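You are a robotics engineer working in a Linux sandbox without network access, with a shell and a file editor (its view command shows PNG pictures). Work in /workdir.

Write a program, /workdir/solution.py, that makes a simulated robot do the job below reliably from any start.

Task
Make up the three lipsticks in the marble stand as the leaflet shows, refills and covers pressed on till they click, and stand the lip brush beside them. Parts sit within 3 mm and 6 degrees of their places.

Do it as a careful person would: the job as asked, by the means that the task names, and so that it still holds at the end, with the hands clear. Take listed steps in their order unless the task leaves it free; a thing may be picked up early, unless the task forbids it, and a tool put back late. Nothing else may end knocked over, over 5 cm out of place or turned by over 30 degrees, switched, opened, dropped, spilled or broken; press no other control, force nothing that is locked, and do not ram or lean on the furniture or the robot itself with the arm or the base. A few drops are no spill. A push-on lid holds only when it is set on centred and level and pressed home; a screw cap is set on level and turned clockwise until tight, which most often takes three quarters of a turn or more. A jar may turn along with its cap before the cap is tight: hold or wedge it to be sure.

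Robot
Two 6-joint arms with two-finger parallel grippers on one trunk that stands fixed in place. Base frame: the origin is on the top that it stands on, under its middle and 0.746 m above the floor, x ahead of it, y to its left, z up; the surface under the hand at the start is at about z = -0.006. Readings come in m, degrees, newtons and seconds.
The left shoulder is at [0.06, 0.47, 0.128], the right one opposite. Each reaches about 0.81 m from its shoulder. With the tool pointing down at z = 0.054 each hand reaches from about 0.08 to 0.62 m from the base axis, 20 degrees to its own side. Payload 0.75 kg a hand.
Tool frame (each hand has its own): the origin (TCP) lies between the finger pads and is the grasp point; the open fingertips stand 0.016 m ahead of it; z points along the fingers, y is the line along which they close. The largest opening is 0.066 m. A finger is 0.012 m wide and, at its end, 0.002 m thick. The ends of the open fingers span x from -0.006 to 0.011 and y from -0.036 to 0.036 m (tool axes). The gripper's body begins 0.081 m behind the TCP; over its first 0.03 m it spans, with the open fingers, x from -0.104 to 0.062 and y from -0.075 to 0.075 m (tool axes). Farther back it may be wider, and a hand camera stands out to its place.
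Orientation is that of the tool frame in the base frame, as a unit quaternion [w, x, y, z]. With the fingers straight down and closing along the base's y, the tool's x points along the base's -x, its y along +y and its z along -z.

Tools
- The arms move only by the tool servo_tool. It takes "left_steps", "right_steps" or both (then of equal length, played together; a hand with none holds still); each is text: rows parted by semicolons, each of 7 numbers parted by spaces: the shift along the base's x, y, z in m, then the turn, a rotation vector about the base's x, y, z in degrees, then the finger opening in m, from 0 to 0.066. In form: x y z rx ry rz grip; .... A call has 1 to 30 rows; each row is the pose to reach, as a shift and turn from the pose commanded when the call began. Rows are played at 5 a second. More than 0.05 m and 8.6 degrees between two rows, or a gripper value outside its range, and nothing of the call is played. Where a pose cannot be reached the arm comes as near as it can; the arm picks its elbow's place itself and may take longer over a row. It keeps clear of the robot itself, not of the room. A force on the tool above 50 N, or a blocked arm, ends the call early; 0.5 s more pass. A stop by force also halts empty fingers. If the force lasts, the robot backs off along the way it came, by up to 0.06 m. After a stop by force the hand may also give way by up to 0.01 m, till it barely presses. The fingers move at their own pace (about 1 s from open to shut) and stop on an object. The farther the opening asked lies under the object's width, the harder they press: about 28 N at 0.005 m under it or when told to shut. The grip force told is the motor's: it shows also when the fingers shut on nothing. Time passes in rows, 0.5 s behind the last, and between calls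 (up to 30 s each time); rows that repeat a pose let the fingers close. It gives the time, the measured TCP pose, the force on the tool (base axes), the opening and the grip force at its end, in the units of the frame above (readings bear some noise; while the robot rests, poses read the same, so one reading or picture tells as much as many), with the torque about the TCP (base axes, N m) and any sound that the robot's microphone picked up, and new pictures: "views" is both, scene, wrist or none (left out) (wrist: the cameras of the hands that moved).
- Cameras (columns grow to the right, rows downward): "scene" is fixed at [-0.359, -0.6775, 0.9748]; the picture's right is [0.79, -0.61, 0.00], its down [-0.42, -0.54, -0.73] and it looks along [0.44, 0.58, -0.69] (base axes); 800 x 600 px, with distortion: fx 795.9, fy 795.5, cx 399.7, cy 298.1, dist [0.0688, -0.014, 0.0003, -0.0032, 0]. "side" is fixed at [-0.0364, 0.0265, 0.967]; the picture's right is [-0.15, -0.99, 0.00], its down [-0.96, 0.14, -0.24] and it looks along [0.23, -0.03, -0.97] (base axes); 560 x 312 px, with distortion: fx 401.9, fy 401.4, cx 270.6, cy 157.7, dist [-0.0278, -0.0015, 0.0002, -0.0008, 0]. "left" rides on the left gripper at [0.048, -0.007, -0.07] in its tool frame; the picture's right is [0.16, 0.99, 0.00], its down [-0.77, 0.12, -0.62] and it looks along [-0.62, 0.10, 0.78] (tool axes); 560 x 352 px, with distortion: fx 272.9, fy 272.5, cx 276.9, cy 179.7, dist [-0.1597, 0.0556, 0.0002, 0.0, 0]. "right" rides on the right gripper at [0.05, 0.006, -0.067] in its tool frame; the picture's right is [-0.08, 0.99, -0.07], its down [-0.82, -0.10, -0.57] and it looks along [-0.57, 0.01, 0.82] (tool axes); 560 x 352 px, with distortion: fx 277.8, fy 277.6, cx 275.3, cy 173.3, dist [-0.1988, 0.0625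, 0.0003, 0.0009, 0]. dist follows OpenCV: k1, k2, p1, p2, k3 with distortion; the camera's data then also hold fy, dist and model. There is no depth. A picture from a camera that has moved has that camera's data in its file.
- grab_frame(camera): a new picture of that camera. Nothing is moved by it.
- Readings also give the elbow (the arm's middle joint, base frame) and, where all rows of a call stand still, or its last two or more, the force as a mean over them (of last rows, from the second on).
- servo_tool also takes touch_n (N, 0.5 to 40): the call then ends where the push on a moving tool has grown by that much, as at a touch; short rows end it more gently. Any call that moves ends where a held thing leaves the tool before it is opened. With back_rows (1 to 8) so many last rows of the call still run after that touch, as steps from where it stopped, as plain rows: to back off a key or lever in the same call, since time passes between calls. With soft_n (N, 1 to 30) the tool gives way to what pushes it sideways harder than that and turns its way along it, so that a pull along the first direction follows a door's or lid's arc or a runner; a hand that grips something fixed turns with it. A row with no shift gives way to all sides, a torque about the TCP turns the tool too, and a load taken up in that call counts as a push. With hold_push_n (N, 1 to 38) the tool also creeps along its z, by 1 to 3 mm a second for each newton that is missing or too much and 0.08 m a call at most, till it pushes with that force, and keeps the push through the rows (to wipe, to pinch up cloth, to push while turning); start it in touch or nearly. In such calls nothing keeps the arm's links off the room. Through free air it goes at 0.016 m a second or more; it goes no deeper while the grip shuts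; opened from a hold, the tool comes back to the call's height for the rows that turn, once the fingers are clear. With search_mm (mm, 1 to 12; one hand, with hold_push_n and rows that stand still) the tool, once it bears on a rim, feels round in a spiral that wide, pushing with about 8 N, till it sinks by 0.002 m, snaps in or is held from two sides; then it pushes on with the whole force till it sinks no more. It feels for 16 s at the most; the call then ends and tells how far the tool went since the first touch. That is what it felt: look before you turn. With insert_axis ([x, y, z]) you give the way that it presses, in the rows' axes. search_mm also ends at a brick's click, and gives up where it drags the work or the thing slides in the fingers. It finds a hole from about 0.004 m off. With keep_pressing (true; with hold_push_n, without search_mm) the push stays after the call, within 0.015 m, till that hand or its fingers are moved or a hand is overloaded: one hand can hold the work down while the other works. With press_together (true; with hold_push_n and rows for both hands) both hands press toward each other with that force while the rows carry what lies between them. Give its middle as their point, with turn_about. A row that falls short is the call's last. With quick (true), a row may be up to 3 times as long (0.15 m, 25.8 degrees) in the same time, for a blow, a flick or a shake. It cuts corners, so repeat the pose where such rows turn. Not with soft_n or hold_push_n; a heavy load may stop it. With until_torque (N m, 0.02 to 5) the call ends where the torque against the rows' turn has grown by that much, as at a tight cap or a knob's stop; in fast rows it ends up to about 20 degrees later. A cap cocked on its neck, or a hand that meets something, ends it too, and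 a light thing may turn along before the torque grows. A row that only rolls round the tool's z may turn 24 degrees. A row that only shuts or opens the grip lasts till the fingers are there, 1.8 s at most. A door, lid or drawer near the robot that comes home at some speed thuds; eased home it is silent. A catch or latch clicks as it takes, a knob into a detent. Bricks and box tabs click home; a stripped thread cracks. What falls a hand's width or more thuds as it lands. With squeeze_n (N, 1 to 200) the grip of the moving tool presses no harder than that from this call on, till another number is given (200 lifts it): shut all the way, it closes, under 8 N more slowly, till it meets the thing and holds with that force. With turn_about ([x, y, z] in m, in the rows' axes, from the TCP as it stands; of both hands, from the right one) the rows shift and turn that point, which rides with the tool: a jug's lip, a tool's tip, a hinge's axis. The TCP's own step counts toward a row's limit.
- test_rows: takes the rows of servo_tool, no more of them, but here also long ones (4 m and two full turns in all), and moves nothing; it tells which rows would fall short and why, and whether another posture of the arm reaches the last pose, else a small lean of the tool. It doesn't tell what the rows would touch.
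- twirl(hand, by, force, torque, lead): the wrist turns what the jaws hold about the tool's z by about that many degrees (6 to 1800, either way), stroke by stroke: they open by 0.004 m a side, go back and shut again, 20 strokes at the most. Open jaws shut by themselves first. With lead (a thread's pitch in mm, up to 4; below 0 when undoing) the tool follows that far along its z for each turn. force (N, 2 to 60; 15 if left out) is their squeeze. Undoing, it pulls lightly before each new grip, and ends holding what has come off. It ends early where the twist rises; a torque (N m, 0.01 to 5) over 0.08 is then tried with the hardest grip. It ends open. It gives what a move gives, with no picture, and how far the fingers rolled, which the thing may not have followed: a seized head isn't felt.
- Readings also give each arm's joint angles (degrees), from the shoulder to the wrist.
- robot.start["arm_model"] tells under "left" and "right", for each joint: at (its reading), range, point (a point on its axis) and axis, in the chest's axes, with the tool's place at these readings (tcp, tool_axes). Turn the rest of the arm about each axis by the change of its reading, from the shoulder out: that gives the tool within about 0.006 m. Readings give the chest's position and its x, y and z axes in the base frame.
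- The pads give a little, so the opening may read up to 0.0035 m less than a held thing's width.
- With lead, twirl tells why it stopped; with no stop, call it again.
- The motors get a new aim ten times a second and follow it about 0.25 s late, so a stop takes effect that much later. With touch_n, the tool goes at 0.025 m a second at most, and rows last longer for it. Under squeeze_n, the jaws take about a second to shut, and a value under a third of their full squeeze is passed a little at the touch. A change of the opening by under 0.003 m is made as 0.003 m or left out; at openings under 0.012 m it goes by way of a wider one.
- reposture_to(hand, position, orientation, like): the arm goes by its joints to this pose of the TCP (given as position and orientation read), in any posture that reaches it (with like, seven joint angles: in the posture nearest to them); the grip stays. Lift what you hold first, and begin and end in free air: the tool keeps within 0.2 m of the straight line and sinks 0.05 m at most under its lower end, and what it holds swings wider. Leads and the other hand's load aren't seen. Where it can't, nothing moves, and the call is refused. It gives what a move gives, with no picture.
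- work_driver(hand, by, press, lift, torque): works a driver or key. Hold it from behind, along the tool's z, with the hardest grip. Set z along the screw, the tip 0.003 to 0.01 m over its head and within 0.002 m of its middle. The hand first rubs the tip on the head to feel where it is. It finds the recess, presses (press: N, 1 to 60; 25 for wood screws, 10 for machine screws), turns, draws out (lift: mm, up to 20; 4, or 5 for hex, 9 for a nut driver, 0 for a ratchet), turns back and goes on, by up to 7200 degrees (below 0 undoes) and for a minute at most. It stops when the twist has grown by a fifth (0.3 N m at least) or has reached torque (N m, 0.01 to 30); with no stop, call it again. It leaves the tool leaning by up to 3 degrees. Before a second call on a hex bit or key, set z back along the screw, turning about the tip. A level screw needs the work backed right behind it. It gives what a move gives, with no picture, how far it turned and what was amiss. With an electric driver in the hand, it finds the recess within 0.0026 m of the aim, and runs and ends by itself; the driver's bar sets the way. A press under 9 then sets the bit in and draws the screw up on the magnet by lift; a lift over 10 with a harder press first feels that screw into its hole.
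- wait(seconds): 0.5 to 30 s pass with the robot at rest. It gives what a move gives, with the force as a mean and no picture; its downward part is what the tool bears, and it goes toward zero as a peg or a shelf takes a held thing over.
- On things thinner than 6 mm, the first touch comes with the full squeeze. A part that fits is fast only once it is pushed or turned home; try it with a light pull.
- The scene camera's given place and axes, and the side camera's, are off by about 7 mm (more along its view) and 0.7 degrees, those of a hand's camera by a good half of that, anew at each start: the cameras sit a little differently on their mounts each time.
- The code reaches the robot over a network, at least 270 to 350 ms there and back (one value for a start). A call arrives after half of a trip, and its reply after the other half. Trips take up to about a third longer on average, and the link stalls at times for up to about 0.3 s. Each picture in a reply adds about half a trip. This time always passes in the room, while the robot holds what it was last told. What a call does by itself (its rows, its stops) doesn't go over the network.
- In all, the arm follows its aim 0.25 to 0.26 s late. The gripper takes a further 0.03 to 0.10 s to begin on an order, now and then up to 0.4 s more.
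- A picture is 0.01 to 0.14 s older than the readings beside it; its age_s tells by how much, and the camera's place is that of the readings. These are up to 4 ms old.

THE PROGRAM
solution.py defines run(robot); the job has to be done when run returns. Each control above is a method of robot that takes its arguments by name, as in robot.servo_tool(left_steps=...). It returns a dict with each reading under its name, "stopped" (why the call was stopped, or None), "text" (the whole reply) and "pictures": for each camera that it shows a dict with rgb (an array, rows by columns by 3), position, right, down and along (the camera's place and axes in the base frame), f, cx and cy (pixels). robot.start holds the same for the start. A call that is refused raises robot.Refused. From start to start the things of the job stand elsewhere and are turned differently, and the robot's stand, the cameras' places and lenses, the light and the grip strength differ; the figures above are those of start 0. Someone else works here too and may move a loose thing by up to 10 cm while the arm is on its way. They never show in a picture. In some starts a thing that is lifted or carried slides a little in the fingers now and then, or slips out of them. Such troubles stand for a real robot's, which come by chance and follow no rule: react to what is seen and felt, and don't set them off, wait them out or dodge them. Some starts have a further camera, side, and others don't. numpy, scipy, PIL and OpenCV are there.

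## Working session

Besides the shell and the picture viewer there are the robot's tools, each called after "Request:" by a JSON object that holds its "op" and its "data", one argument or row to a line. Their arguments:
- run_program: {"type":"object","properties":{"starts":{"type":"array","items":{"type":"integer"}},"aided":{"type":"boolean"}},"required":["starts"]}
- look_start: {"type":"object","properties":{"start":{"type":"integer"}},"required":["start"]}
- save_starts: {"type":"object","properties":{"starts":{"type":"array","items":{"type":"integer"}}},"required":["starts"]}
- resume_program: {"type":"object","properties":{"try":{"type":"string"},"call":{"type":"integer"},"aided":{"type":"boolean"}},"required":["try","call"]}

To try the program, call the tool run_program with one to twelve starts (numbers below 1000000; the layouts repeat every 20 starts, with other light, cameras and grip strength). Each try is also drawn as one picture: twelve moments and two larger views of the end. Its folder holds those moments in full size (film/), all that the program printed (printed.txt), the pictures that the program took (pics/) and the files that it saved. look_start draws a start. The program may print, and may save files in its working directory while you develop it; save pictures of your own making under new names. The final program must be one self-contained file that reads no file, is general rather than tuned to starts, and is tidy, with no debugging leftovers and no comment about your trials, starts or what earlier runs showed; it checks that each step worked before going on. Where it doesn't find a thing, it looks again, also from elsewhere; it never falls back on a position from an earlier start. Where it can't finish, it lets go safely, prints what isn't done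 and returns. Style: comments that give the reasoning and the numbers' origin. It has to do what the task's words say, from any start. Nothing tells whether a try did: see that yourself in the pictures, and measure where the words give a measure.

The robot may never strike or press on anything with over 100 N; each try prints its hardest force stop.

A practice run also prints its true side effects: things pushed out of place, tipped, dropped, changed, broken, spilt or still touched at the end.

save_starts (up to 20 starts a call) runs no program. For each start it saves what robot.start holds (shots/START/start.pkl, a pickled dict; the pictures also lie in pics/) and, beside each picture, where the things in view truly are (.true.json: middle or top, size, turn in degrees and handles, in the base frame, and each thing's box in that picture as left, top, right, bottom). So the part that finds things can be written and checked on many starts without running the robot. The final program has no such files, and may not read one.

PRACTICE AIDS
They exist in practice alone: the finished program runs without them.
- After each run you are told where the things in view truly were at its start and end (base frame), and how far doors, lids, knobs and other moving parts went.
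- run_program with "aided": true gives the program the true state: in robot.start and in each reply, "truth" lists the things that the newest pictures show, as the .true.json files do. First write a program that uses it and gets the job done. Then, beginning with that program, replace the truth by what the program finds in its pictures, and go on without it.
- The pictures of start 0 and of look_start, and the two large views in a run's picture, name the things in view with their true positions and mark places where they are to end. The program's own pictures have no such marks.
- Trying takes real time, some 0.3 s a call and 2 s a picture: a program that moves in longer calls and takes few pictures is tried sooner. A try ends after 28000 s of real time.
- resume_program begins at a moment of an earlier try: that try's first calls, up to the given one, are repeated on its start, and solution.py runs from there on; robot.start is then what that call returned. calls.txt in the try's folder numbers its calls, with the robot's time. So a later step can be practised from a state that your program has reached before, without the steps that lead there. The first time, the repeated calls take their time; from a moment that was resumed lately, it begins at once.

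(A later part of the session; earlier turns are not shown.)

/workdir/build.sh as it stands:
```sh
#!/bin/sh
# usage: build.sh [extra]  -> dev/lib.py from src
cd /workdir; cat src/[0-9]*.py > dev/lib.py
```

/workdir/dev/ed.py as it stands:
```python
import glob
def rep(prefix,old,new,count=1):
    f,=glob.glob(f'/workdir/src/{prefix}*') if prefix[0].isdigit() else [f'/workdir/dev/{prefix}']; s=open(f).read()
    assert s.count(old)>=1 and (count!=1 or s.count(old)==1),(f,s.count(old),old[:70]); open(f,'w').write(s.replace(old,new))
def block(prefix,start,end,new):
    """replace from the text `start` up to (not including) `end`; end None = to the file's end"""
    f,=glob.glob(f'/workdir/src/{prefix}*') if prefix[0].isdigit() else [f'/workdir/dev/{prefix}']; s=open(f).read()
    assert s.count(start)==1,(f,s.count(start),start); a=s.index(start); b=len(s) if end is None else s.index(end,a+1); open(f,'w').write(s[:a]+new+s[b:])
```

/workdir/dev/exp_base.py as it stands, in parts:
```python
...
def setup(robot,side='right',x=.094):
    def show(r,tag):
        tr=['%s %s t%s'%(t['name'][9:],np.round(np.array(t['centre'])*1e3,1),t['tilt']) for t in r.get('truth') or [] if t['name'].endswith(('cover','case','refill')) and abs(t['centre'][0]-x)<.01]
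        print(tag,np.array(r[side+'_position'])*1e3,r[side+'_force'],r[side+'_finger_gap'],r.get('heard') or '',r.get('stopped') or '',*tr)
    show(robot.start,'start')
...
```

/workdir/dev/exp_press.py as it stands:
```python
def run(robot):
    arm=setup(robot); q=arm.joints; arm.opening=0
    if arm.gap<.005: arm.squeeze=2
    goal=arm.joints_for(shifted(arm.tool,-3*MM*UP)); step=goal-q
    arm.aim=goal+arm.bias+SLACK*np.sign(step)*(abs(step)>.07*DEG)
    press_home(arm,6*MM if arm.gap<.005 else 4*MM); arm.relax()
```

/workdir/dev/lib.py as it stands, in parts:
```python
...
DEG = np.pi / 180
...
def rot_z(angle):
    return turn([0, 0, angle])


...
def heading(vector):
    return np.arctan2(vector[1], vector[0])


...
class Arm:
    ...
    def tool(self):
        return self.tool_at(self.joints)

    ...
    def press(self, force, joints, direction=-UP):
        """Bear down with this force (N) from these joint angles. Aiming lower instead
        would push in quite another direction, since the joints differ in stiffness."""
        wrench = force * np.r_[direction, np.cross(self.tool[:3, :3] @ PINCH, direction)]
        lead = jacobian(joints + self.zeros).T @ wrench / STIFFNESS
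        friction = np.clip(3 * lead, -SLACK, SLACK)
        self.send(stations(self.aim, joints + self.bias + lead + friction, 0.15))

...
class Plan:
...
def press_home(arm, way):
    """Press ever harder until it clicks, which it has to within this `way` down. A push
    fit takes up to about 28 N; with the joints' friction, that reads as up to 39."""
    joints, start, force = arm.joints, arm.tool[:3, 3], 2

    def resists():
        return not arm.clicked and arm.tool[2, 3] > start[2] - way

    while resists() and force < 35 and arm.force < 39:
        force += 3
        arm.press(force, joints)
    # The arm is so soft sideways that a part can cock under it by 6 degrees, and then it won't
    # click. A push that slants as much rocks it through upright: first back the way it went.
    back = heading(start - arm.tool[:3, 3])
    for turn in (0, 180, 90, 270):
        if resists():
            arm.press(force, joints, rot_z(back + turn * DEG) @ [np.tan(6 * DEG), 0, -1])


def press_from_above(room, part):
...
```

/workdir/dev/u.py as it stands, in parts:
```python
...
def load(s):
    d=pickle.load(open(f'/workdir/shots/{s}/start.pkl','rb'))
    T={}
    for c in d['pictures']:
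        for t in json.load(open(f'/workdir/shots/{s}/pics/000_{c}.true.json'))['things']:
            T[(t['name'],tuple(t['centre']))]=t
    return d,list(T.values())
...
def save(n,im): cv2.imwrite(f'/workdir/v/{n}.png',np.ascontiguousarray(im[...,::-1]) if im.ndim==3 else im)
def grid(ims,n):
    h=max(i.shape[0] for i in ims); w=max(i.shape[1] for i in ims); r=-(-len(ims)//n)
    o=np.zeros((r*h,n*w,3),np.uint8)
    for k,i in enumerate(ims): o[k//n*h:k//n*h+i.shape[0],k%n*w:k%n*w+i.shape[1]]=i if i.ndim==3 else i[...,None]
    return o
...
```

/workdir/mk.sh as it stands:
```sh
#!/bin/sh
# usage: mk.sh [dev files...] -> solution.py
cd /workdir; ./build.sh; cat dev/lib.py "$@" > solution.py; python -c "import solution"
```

Request:
{"op": "resume_program", "data": {
  "try": "020_start140",
  "call": 1011,
  "aided": true
}}

```text
start 140: the program ran to its end; ended at 2328 s after 14 calls; force stops 1, the hardest at 55 N; side effects: none; picture: runs/026_start140/film.png
truly, at the start (base frame, m): marble lipstick stand middle [0.157, -0.012, 0.009], turned 0.0 degrees; lipstick case middle [0.15, 0.177, 0.019], turned 163.0 degrees; lipstick case middle [0.349, 0.148, 0.019], turned 79.0 degrees; lipstick case middle [0.249, 0.149, 0.019], turned 122.0 degrees; lip brush middle [0.302, -0.077, 0.052], turned -180.0 degrees; lipstick refill middle [0.36, -0.011, 0.001], turned -104.0 degrees; lipstick cover middle [0.188, -0.122, 0.009], turned 92.0 degrees; lipstick refill middle [0.307, -0.032, 0.026], turned 13.0 degrees; lipstick cover middle [0.134, -0.177, 0.012], turned 123.0 degrees; lipstick refill middle [0.318, 0.057, 0.026], turned 50.0 degrees; lipstick cover middle [0.265, -0.153, 0.012], turned 96.0 degrees; refill rack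 middle [0.31, -0.01, 0.004], turned -97.0 degrees; lipstick leaflet middle [0.515, 0.045, 0.126], turned -93.0 degrees; case board middle [0.246, 0.17, -0.003], turned -94.0 degrees; cover board middle [0.214, -0.185, -0.003], turned -88.0 degrees
truly, at the end (base frame, m): marble lipstick stand middle [0.156, -0.011, 0.009], turned -1.0 degrees; lipstick case middle [0.094, -0.01, 0.028], turned -91.0 degrees; lipstick case middle [0.138, -0.011, 0.028], turned -1.0 degrees; lipstick case middle [0.181, -0.011, 0.028], turned -91.0 degrees; lip brush middle [0.302, -0.077, 0.052], turned -180.0 degrees; lipstick cover middle [0.094, -0.01, 0.065], turned -1.0 degrees; lipstick refill middle [0.138, -0.011, 0.058], turned 104.0 degrees; lipstick cover middle [0.134, -0.177, 0.012], turned 119.0 degrees; lipstick refill middle [0.181, -0.011, 0.058], turned -94.0 degrees; lipstick cover middle [0.265, -0.153, 0.012], turned 97.0 degrees; refill rack middle [0.309, -0.01, 0.004], turned -97.0 degrees; cover board middle [0.214, -0.185, -0.003], turned -88.0 degrees; case board middle [0.246, 0.17, -0.003], turned -94.0 degrees; lipstick leaflet middle [0.515, 0.045, 0.126], turned -93.0 degrees
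start [102.2 -12.7 116.6] [1.1, 2.3, 8.8] 0.0   case [ 94. -10.  28.] t0 cover [94. -9. 66.] t1
 [102.2 -12.9 116.6] [0.5, 0.4, 8.7] 0.0   case [ 94. -10.  28.] t0 cover [94. -9. 66.] t1
 [103.8 -13.4 116.3] [1.2, 2.2, 13.9] 0.0   case [ 94. -10.  28.] t0 cover [ 95. -10.  66.] t2
 [107.  -14.  115.3] [2.1, 1.6, 16.5] 0.0   case [ 94. -10.  28.] t0 cover [ 97. -10.  66.] t6
 [107.2 -14.1 115.1] [1.2, -1.1, 20.0] 0.0   case [ 94. -10.  28.] t0 cover [ 97. -10.  66.] t6
 [107.3 -14.1 115.1] [1.5, 2.1, 21.3] 0.0   case [ 94. -10.  28.] t1 cover [ 97. -10.  66.] t6
 [107.7 -14.1 115.1] [0.8, 1.1, 28.3] 0.0   case [ 95. -10.  27.] t1 cover [ 97. -10.  66.] t6
 [107.8 -13.9 115. ] [2.0, 4.6, 31.9] 0.0   case [ 95. -10.  27.] t1 cover [ 97. -10.  66.] t6
 [107.8 -14.  115. ] [1.4, 2.3, 33.2] 0.0   case [ 95. -10.  27.] t1 cover [ 97. -10.  66.] t6
 [107.9 -14.3 114.9] [2.3, 1.2, 34.5] 0.0   case [ 95. -10.  27.] t1 cover [ 97. -10.  66.] t6
 [107.9 -14.2 114.9] [1.2, 0.2, 38.7] 0.0   case [ 95. -10.  27.] t1 cover [ 97. -10.  66.] t7
 [108.  -13.9 114.8] [2.2, 2.1, 45.4] 0.0   case [ 95. -10.  27.] t1 cover [ 97. -10.  66.] t7
 [101.9 -13.5 115.6] [-0.2, -1.4, 4.3] 0.0 snap stopped in row 3 (right hand): the force on the tool passed its limit at 55 N (the readings are from after the stop); the commanded pose is now the measured one case [ 94. -10.  28.] t0 cover [ 94. -10.  65.] t0
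 [102.1 -13.1 116.1] [-0.3, -0.9, -2.0] 0.0   case [ 94. -10.  28.] t0 cover [ 94. -10.  65.] t0
```

Request:
{"op": "resume_program", "data": {
  "try": "020_start140",
  "call": 513,
  "aided": true
}}

```text
start 140: the program ran to its end; ended at 1194 s after 5 calls; force stops 0; side effects: lip cover blue is still touched; picture: runs/027_start140/film.png
truly, at the start (base frame, m): marble lipstick stand middle [0.157, -0.012, 0.009], turned 0.0 degrees; lipstick case middle [0.15, 0.177, 0.019], turned 163.0 degrees; lipstick case middle [0.349, 0.148, 0.019], turned 79.0 degrees; lipstick case middle [0.249, 0.149, 0.019], turned 122.0 degrees; lip brush middle [0.302, -0.077, 0.052], turned -180.0 degrees; lipstick refill middle [0.36, -0.011, 0.001], turned -104.0 degrees; lipstick cover middle [0.188, -0.122, 0.009], turned 92.0 degrees; lipstick refill middle [0.307, -0.032, 0.026], turned 13.0 degrees; lipstick cover middle [0.134, -0.177, 0.012], turned 123.0 degrees; lipstick refill middle [0.318, 0.057, 0.026], turned 50.0 degrees; lipstick cover middle [0.265, -0.153, 0.012], turned 96.0 degrees; refill rack middle [0.31, -0.01, 0.004], turned -97.0 degrees; lipstick leaflet middle [0.515, 0.045, 0.126], turned -93.0 degrees; case board middle [0.246, 0.17, -0.003], turned -94.0 degrees; cover board middle [0.214, -0.185, -0.003], turned -88.0 degrees
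truly, at the end (base frame, m): marble lipstick stand middle [0.157, -0.013, 0.009], turned 0.0 degrees; lipstick case middle [0.096, -0.012, 0.028], turned -90.0 degrees; lipstick case middle [0.139, -0.012, 0.028], turned 0.0 degrees; lipstick case middle [0.181, -0.012, 0.028], turned -90.0 degrees; lip brush middle [0.302, -0.077, 0.052], turned -180.0 degrees; lipstick refill middle [0.096, -0.012, 0.058], turned 45.0 degrees; lipstick cover middle [0.096, -0.012, 0.066], turned 0.0 degrees; lipstick refill middle [0.139, -0.012, 0.058], turned 105.0 degrees; lipstick cover middle [0.134, -0.177, 0.012], turned 119.0 degrees; lipstick refill middle [0.181, -0.012, 0.058], turned -92.0 degrees; lipstick cover middle [0.265, -0.153, 0.012], turned 97.0 degrees; case board middle [0.246, 0.17, -0.003], turned -94.0 degrees; refill rack middle [0.309, -0.01, 0.004], turned -97.0 degrees; cover board middle [0.214, -0.185, -0.003], turned -88.0 degrees; lipstick leaflet middle [0.515, 0.045, 0.126], turned -93.0 degrees
start [111.4 -11.1 105. ] [0.6, -2.1, 6.2] 0.0234   case [ 95. -12.  28.] t0 refill [ 95. -12.  58.] t0 cover [ 95. -12.  73.] t0
 [111.2 -11.  104.7] [0.8, -2.2, 10.6] 0.0234   case [ 95. -12.  28.] t0 refill [ 95. -12.  58.] t0 cover [ 95. -12.  73.] t0
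 [111.1 -10.7 104.3] [0.2, -0.5, 15.5] 0.0234   case [ 95. -12.  28.] t0 refill [ 95. -12.  58.] t0 cover [ 95. -11.  73.] t1
 [112.2 -10.6  97.4] [0.1, 0.1, 13.3] 0.0234   case [ 96. -12.  28.] t1 refill [ 96. -12.  58.] t1 cover [ 96. -12.  66.] t1
 [112.2 -10.6  97.8] [0.4, 0.4, 2.2] 0.0234   case [ 96. -12.  28.] t0 refill [ 96. -12.  58.] t0 cover [ 96. -12.  66.] t1
```

```bash
cd /workdir/dev; python3 - <<'E'
from ed import *
rep('85','''    # The arm is so soft sideways that a part can cock under it by 6 degrees, and then it won't
    # click. A push that slants as much rocks it through upright: first back the way it went.
    back = heading(start - arm.tool[:3, 3])
    for turn in (0, 180, 90, 270):
        if resists():
            arm.press(force, joints, rot_z(back + turn * DEG) @ [np.tan(6 * DEG), 0, -1])
''','''    # The arm is so soft sideways that a part can cock under it by 6 degrees, and then it won't
    # click. A push that slants as much rocks it through upright: first back the way it went.
    # Rocking lifts the hand against the joints' friction, which adds about a fifth to the force.
    back = heading(start - arm.tool[:3, 3])
    for side in np.array([0, 180, 90, 270]) * DEG:
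        if resists():
            arm.press(force / 1.2, joints, rot_z(back + side) @ [np.tan(6 * DEG), 0, -1])
''')
E
cd ..; ./mk.sh dev/exp_base.py dev/exp_press.py; cd dev; cat > ends.py <<'E'
import sys,glob; from u import *
run=sys.argv[1]; ims=[]
for d in sorted(glob.glob(f'/workdir/runs/{run}_start*')):
    if len(sys.argv)>2 and d.split('start')[-1] not in sys.argv[2:]: continue
    fs=sorted(glob.glob(d+'/pics/*_[lr]*.png'),key=lambda f:int(f.split('/')[-1].split('_')[0]))
    best=None
    for f in fs[2:70]:
        c=json.load(open(f[:-3]+'json')); c=c.get('camera',c) if isinstance(c.get('camera'),dict) else c
        a=np.array(c['along']); p=np.array(c['position']); score=a[0]+a[2]*.3+p[0]
        if best is None or score>best[0]: best=(score,f)
    for f in (best[1],fs[-2]):
        im=gam(cv2.imread(f)[...,::-1],.7).copy(); cv2.putText(im,d.split('start')[-1],(5,20),0,.7,(255,255,0),2); ims.append(im[:,40:520])
save('a',grid(ims,4))
E
python3 ends.py 020 141 142 143 144 145 146 147 148 149 150 151
```

```text
(no output)
```

View /workdir/v/a.png

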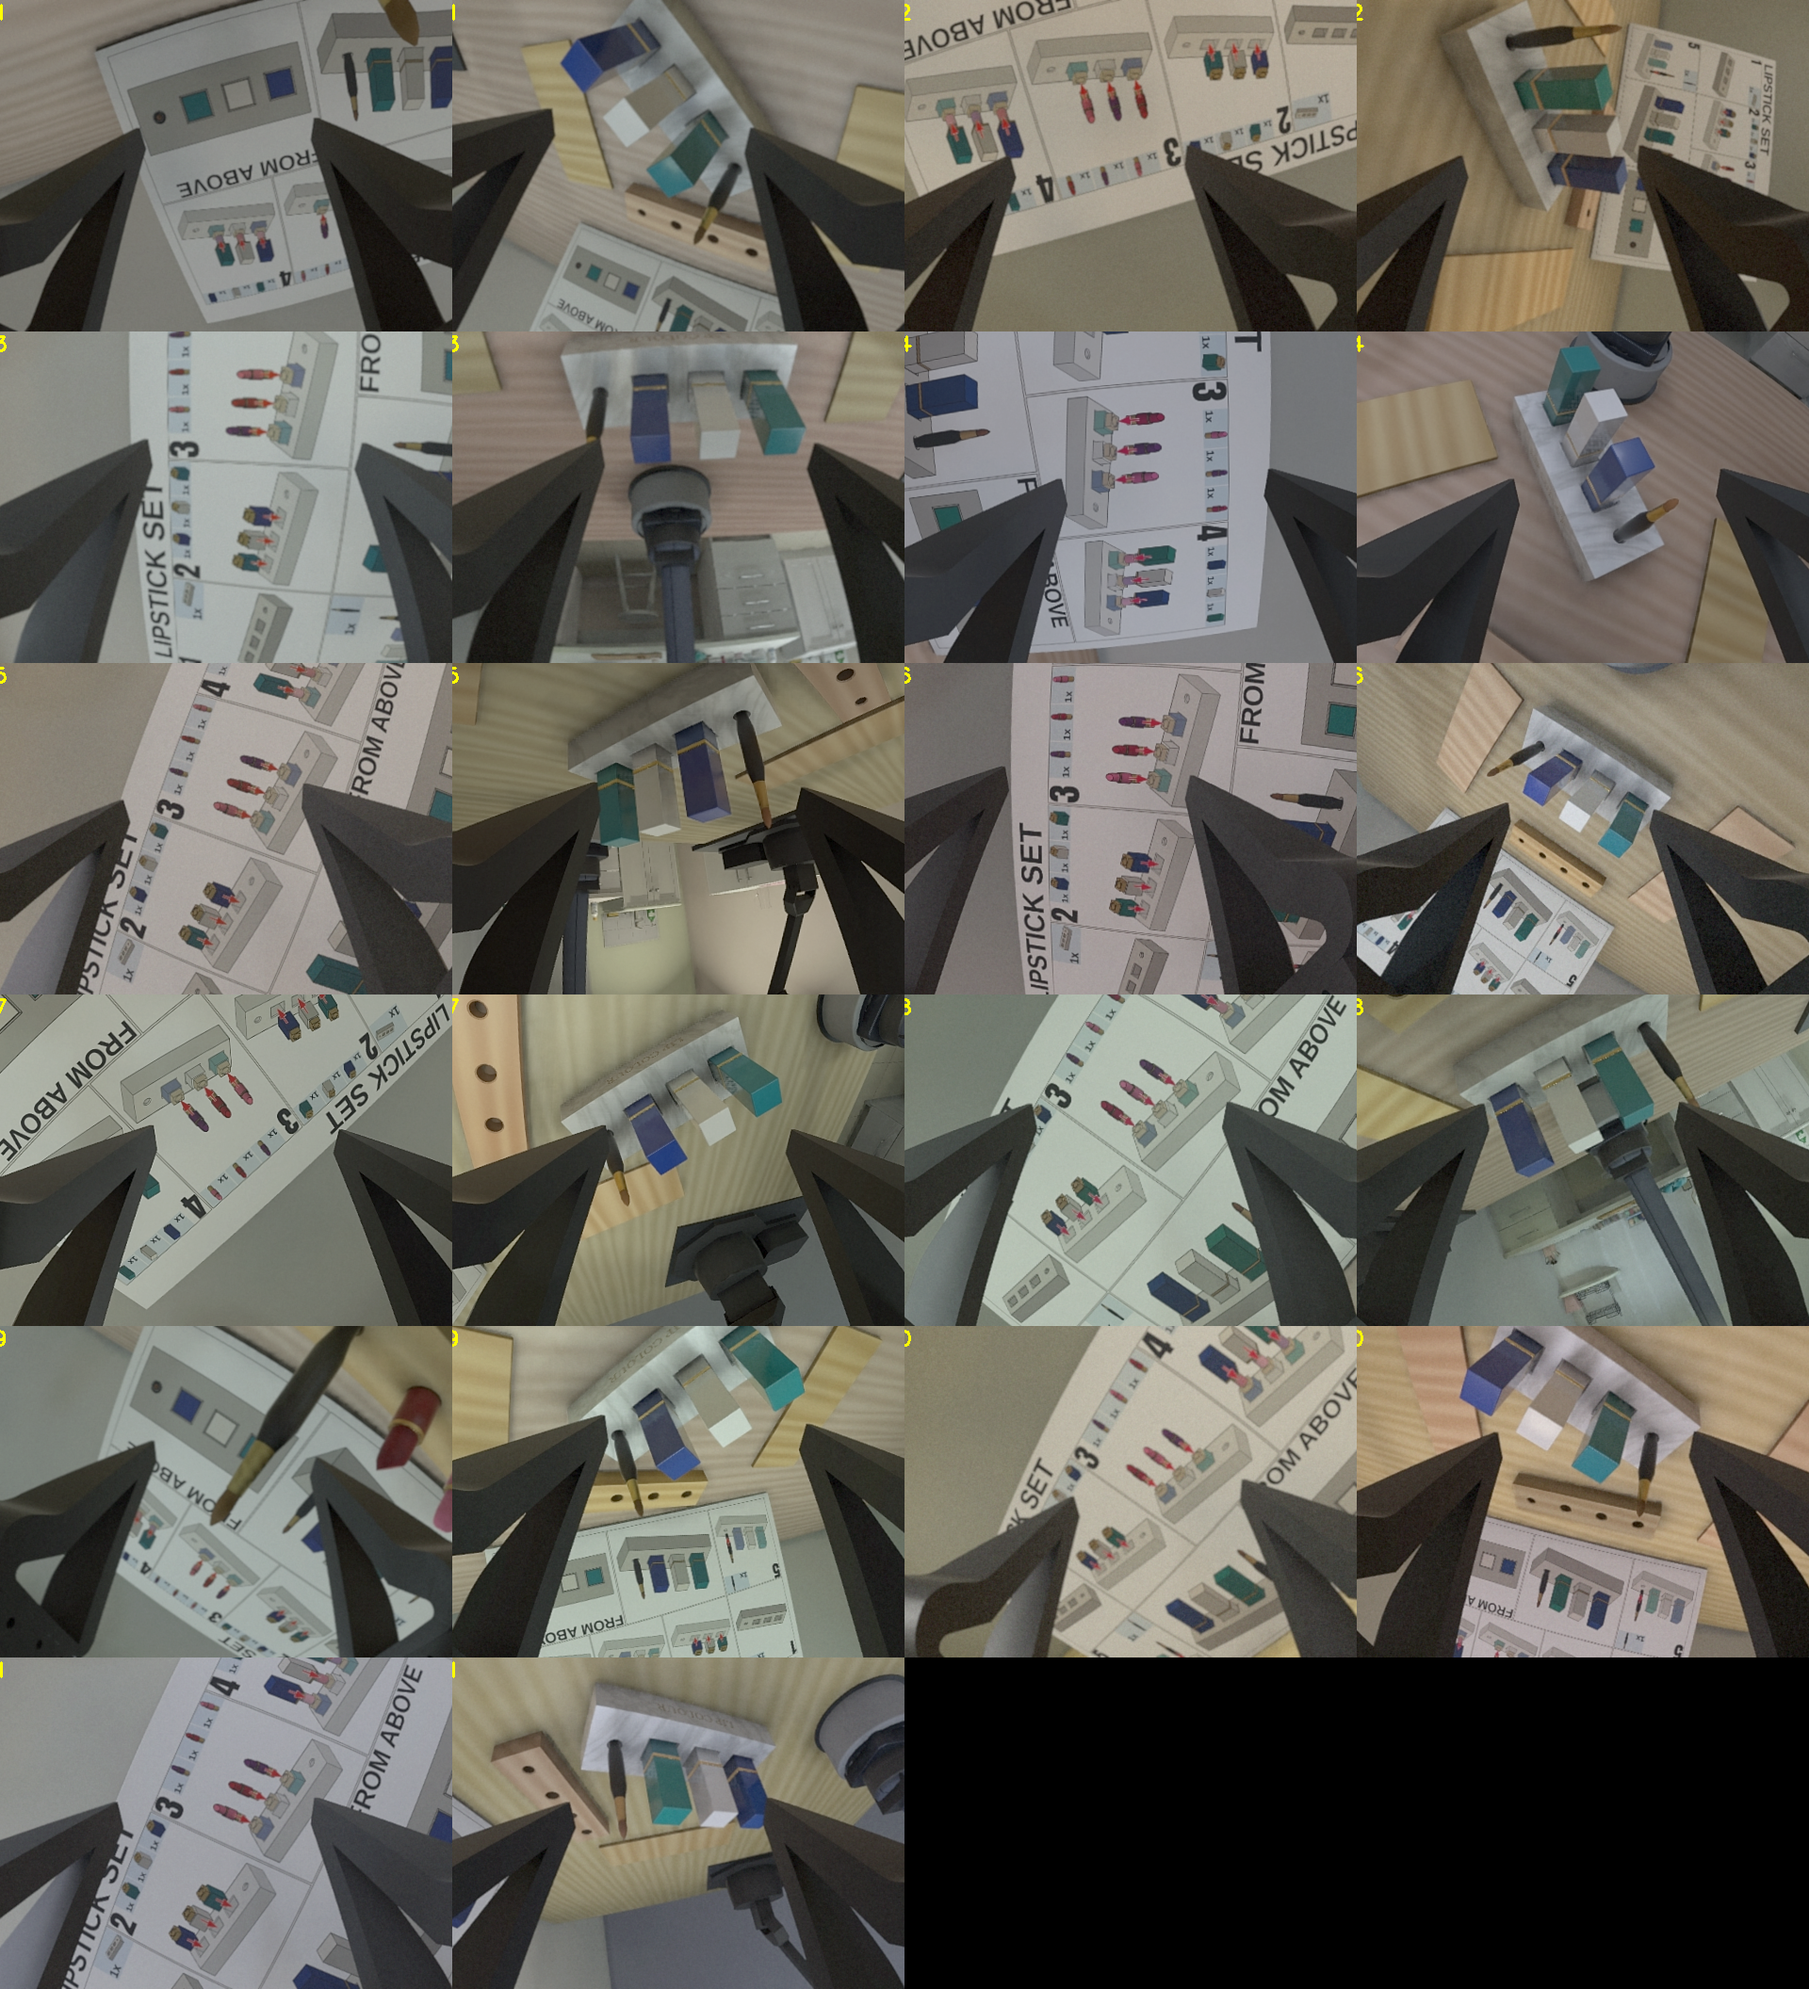

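Request:
{"op": "resume_program", "data": {
  "try": "020_start140",
  "call": 1011,
  "aided": true
}}

```text
start 140: the program ran to its end; ended at 2327 s after 13 calls; force stops 0; side effects: lip cover blue is still touched; picture: runs/028_start140/film.png
truly, at the start (base frame, m): marble lipstick stand middle [0.157, -0.012, 0.009], turned 0.0 degrees; lipstick case middle [0.15, 0.177, 0.019], turned 163.0 degrees; lipstick case middle [0.349, 0.148, 0.019], turned 79.0 degrees; lipstick case middle [0.249, 0.149, 0.019], turned 122.0 degrees; lip brush middle [0.302, -0.077, 0.052], turned -180.0 degrees; lipstick refill middle [0.36, -0.011, 0.001], turned -104.0 degrees; lipstick cover middle [0.188, -0.122, 0.009], turned 92.0 degrees; lipstick refill middle [0.307, -0.032, 0.026], turned 13.0 degrees; lipstick cover middle [0.134, -0.177, 0.012], turned 123.0 degrees; lipstick refill middle [0.318, 0.057, 0.026], turned 50.0 degrees; lipstick cover middle [0.265, -0.153, 0.012], turned 96.0 degrees; refill rack middle [0.31, -0.01, 0.004], turned -97.0 degrees; lipstick leaflet middle [0.515, 0.045, 0.126], turned -93.0 degrees; case board middle [0.246, 0.17, -0.003], turned -94.0 degrees; cover board middle [0.214, -0.185, -0.003], turned -88.0 degrees
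truly, at the end (base frame, m): marble lipstick stand middle [0.156, -0.011, 0.009], turned -1.0 degrees; lipstick case middle [0.094, -0.01, 0.028], turned -91.0 degrees; lipstick case middle [0.138, -0.011, 0.028], turned -1.0 degrees; lipstick case middle [0.181, -0.011, 0.028], turned -91.0 degrees; lip brush middle [0.302, -0.077, 0.052], turned -180.0 degrees; lipstick cover middle [0.094, -0.011, 0.065], turned -1.0 degrees; lipstick refill middle [0.138, -0.011, 0.058], turned 104.0 degrees; lipstick cover middle [0.134, -0.177, 0.012], turned 119.0 degrees; lipstick refill middle [0.181, -0.011, 0.058], turned -94.0 degrees; lipstick cover middle [0.265, -0.153, 0.012], turned 97.0 degrees; refill rack middle [0.309, -0.01, 0.004], turned -97.0 degrees; cover board middle [0.214, -0.185, -0.003], turned -88.0 degrees; case board middle [0.246, 0.17, -0.003], turned -94.0 degrees; lipstick leaflet middle [0.515, 0.045, 0.126], turned -93.0 degrees
start [102.2 -12.7 116.6] [1.1, 2.3, 8.8] 0.0   case [ 94. -10.  28.] t0 cover [94. -9. 66.] t1
 [102.3 -12.9 116.5] [0.5, 0.4, 9.2] 0.0   case [ 94. -10.  28.] t0 cover [94. -9. 66.] t1
 [103.3 -13.6 116.4] [0.4, -0.5, 12.3] 0.0   case [ 94. -10.  28.] t0 cover [ 95. -10.  66.] t1
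 [106.4 -14.7 115.4] [1.7, -0.4, 15.4] 0.0   case [ 94. -10.  28.] t0 cover [ 96. -11.  66.] t5
 [107.1 -14.4 115.5] [2.0, 0.3, 19.2] 0.0   case [ 94. -10.  28.] t0 cover [ 97. -11.  66.] t6
 [107.2 -14.4 115.4] [2.0, 2.6, 21.9] 0.0   case [ 94. -10.  28.] t0 cover [ 97. -11.  66.] t6
 [107.6 -14.  115.2] [1.3, 1.0, 26.6] 0.0   case [ 95. -10.  27.] t1 cover [ 97. -10.  66.] t6
 [107.8 -13.8 114.9] [2.7, 2.7, 32.9] 0.0   case [ 95. -10.  27.] t1 cover [ 97. -10.  66.] t6
 [107.8 -14.  114.9] [1.3, 0.2, 33.0] 0.0   case [ 95. -10.  27.] t1 cover [ 97. -10.  66.] t6
 [107.8 -14.2 114.8] [2.0, 0.9, 34.2] 0.0   case [ 95. -10.  27.] t1 cover [ 97. -11.  66.] t6
 [107.8 -14.3 114.7] [0.9, -0.5, 40.5] 0.0   case [ 95. -10.  27.] t1 cover [ 97. -11.  66.] t6
 [102.2 -14.2 114.7] [4.2, -1.0, 37.7] 0.0 snap  case [ 94. -10.  27.] t0 cover [ 95. -10.  65.] t1
 [102.1 -14.8 115.8] [1.1, 1.8, 3.7] 0.0   case [ 94. -10.  28.] t1 cover [ 94. -11.  65.] t1
```

```bash
cd /workdir; ./mk.sh; wc -l solution.py; awk 'length>110' solution.py | wc -l; diff dev/final_020.py solution.py
```

```text
2254 solution.py
0
1219,1222c1219,1222
<     def press(self, force, joints):
<         """Bear straight down with this force (N) from these joint angles. Aiming lower
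<         instead would also push sideways, since the joints differ in stiffness."""
<         wrench = -force * np.r_[UP, np.cross(self.tool[:3, :3] @ PINCH, UP)]
---
>     def press(self, force, joints, direction=-UP):
>         """Bear down with this force (N) from these joint angles. Aiming lower instead
>         would push in quite another direction, since the joints differ in stiffness."""
>         wrench = force * np.r_[direction, np.cross(self.tool[:3, :3] @ PINCH, direction)]
2026,2029c2026,2032
<     joints, floor = arm.joints, arm.tool[2, 3] - way
<     for force in range(5, 36, 3):
<         if arm.clicked or arm.force > 39 or arm.tool[2, 3] < floor:
<             return
---
>     joints, start, force = arm.joints, arm.tool[:3, 3], 2
> 
>     def resists():
>         return not arm.clicked and arm.tool[2, 3] > start[2] - way
> 
>     while resists() and force < 35 and arm.force < 39:
>         force += 3
2030a2034,2040
>     # The arm is so soft sideways that a part can cock under it by 6 degrees, and then it won't
>     # click. A push that slants as much rocks it through upright: first back the way it went.
>     # Rocking lifts the hand against the joints' friction, which adds about a fifth to the force.
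>     back = heading(start - arm.tool[:3, 3])
>     for side in np.array([0, 180, 90, 270]) * DEG:
>         if resists():
>             arm.press(force / 1.2, joints, rot_z(back + side) @ [np.tan(6 * DEG), 0, -1])
```

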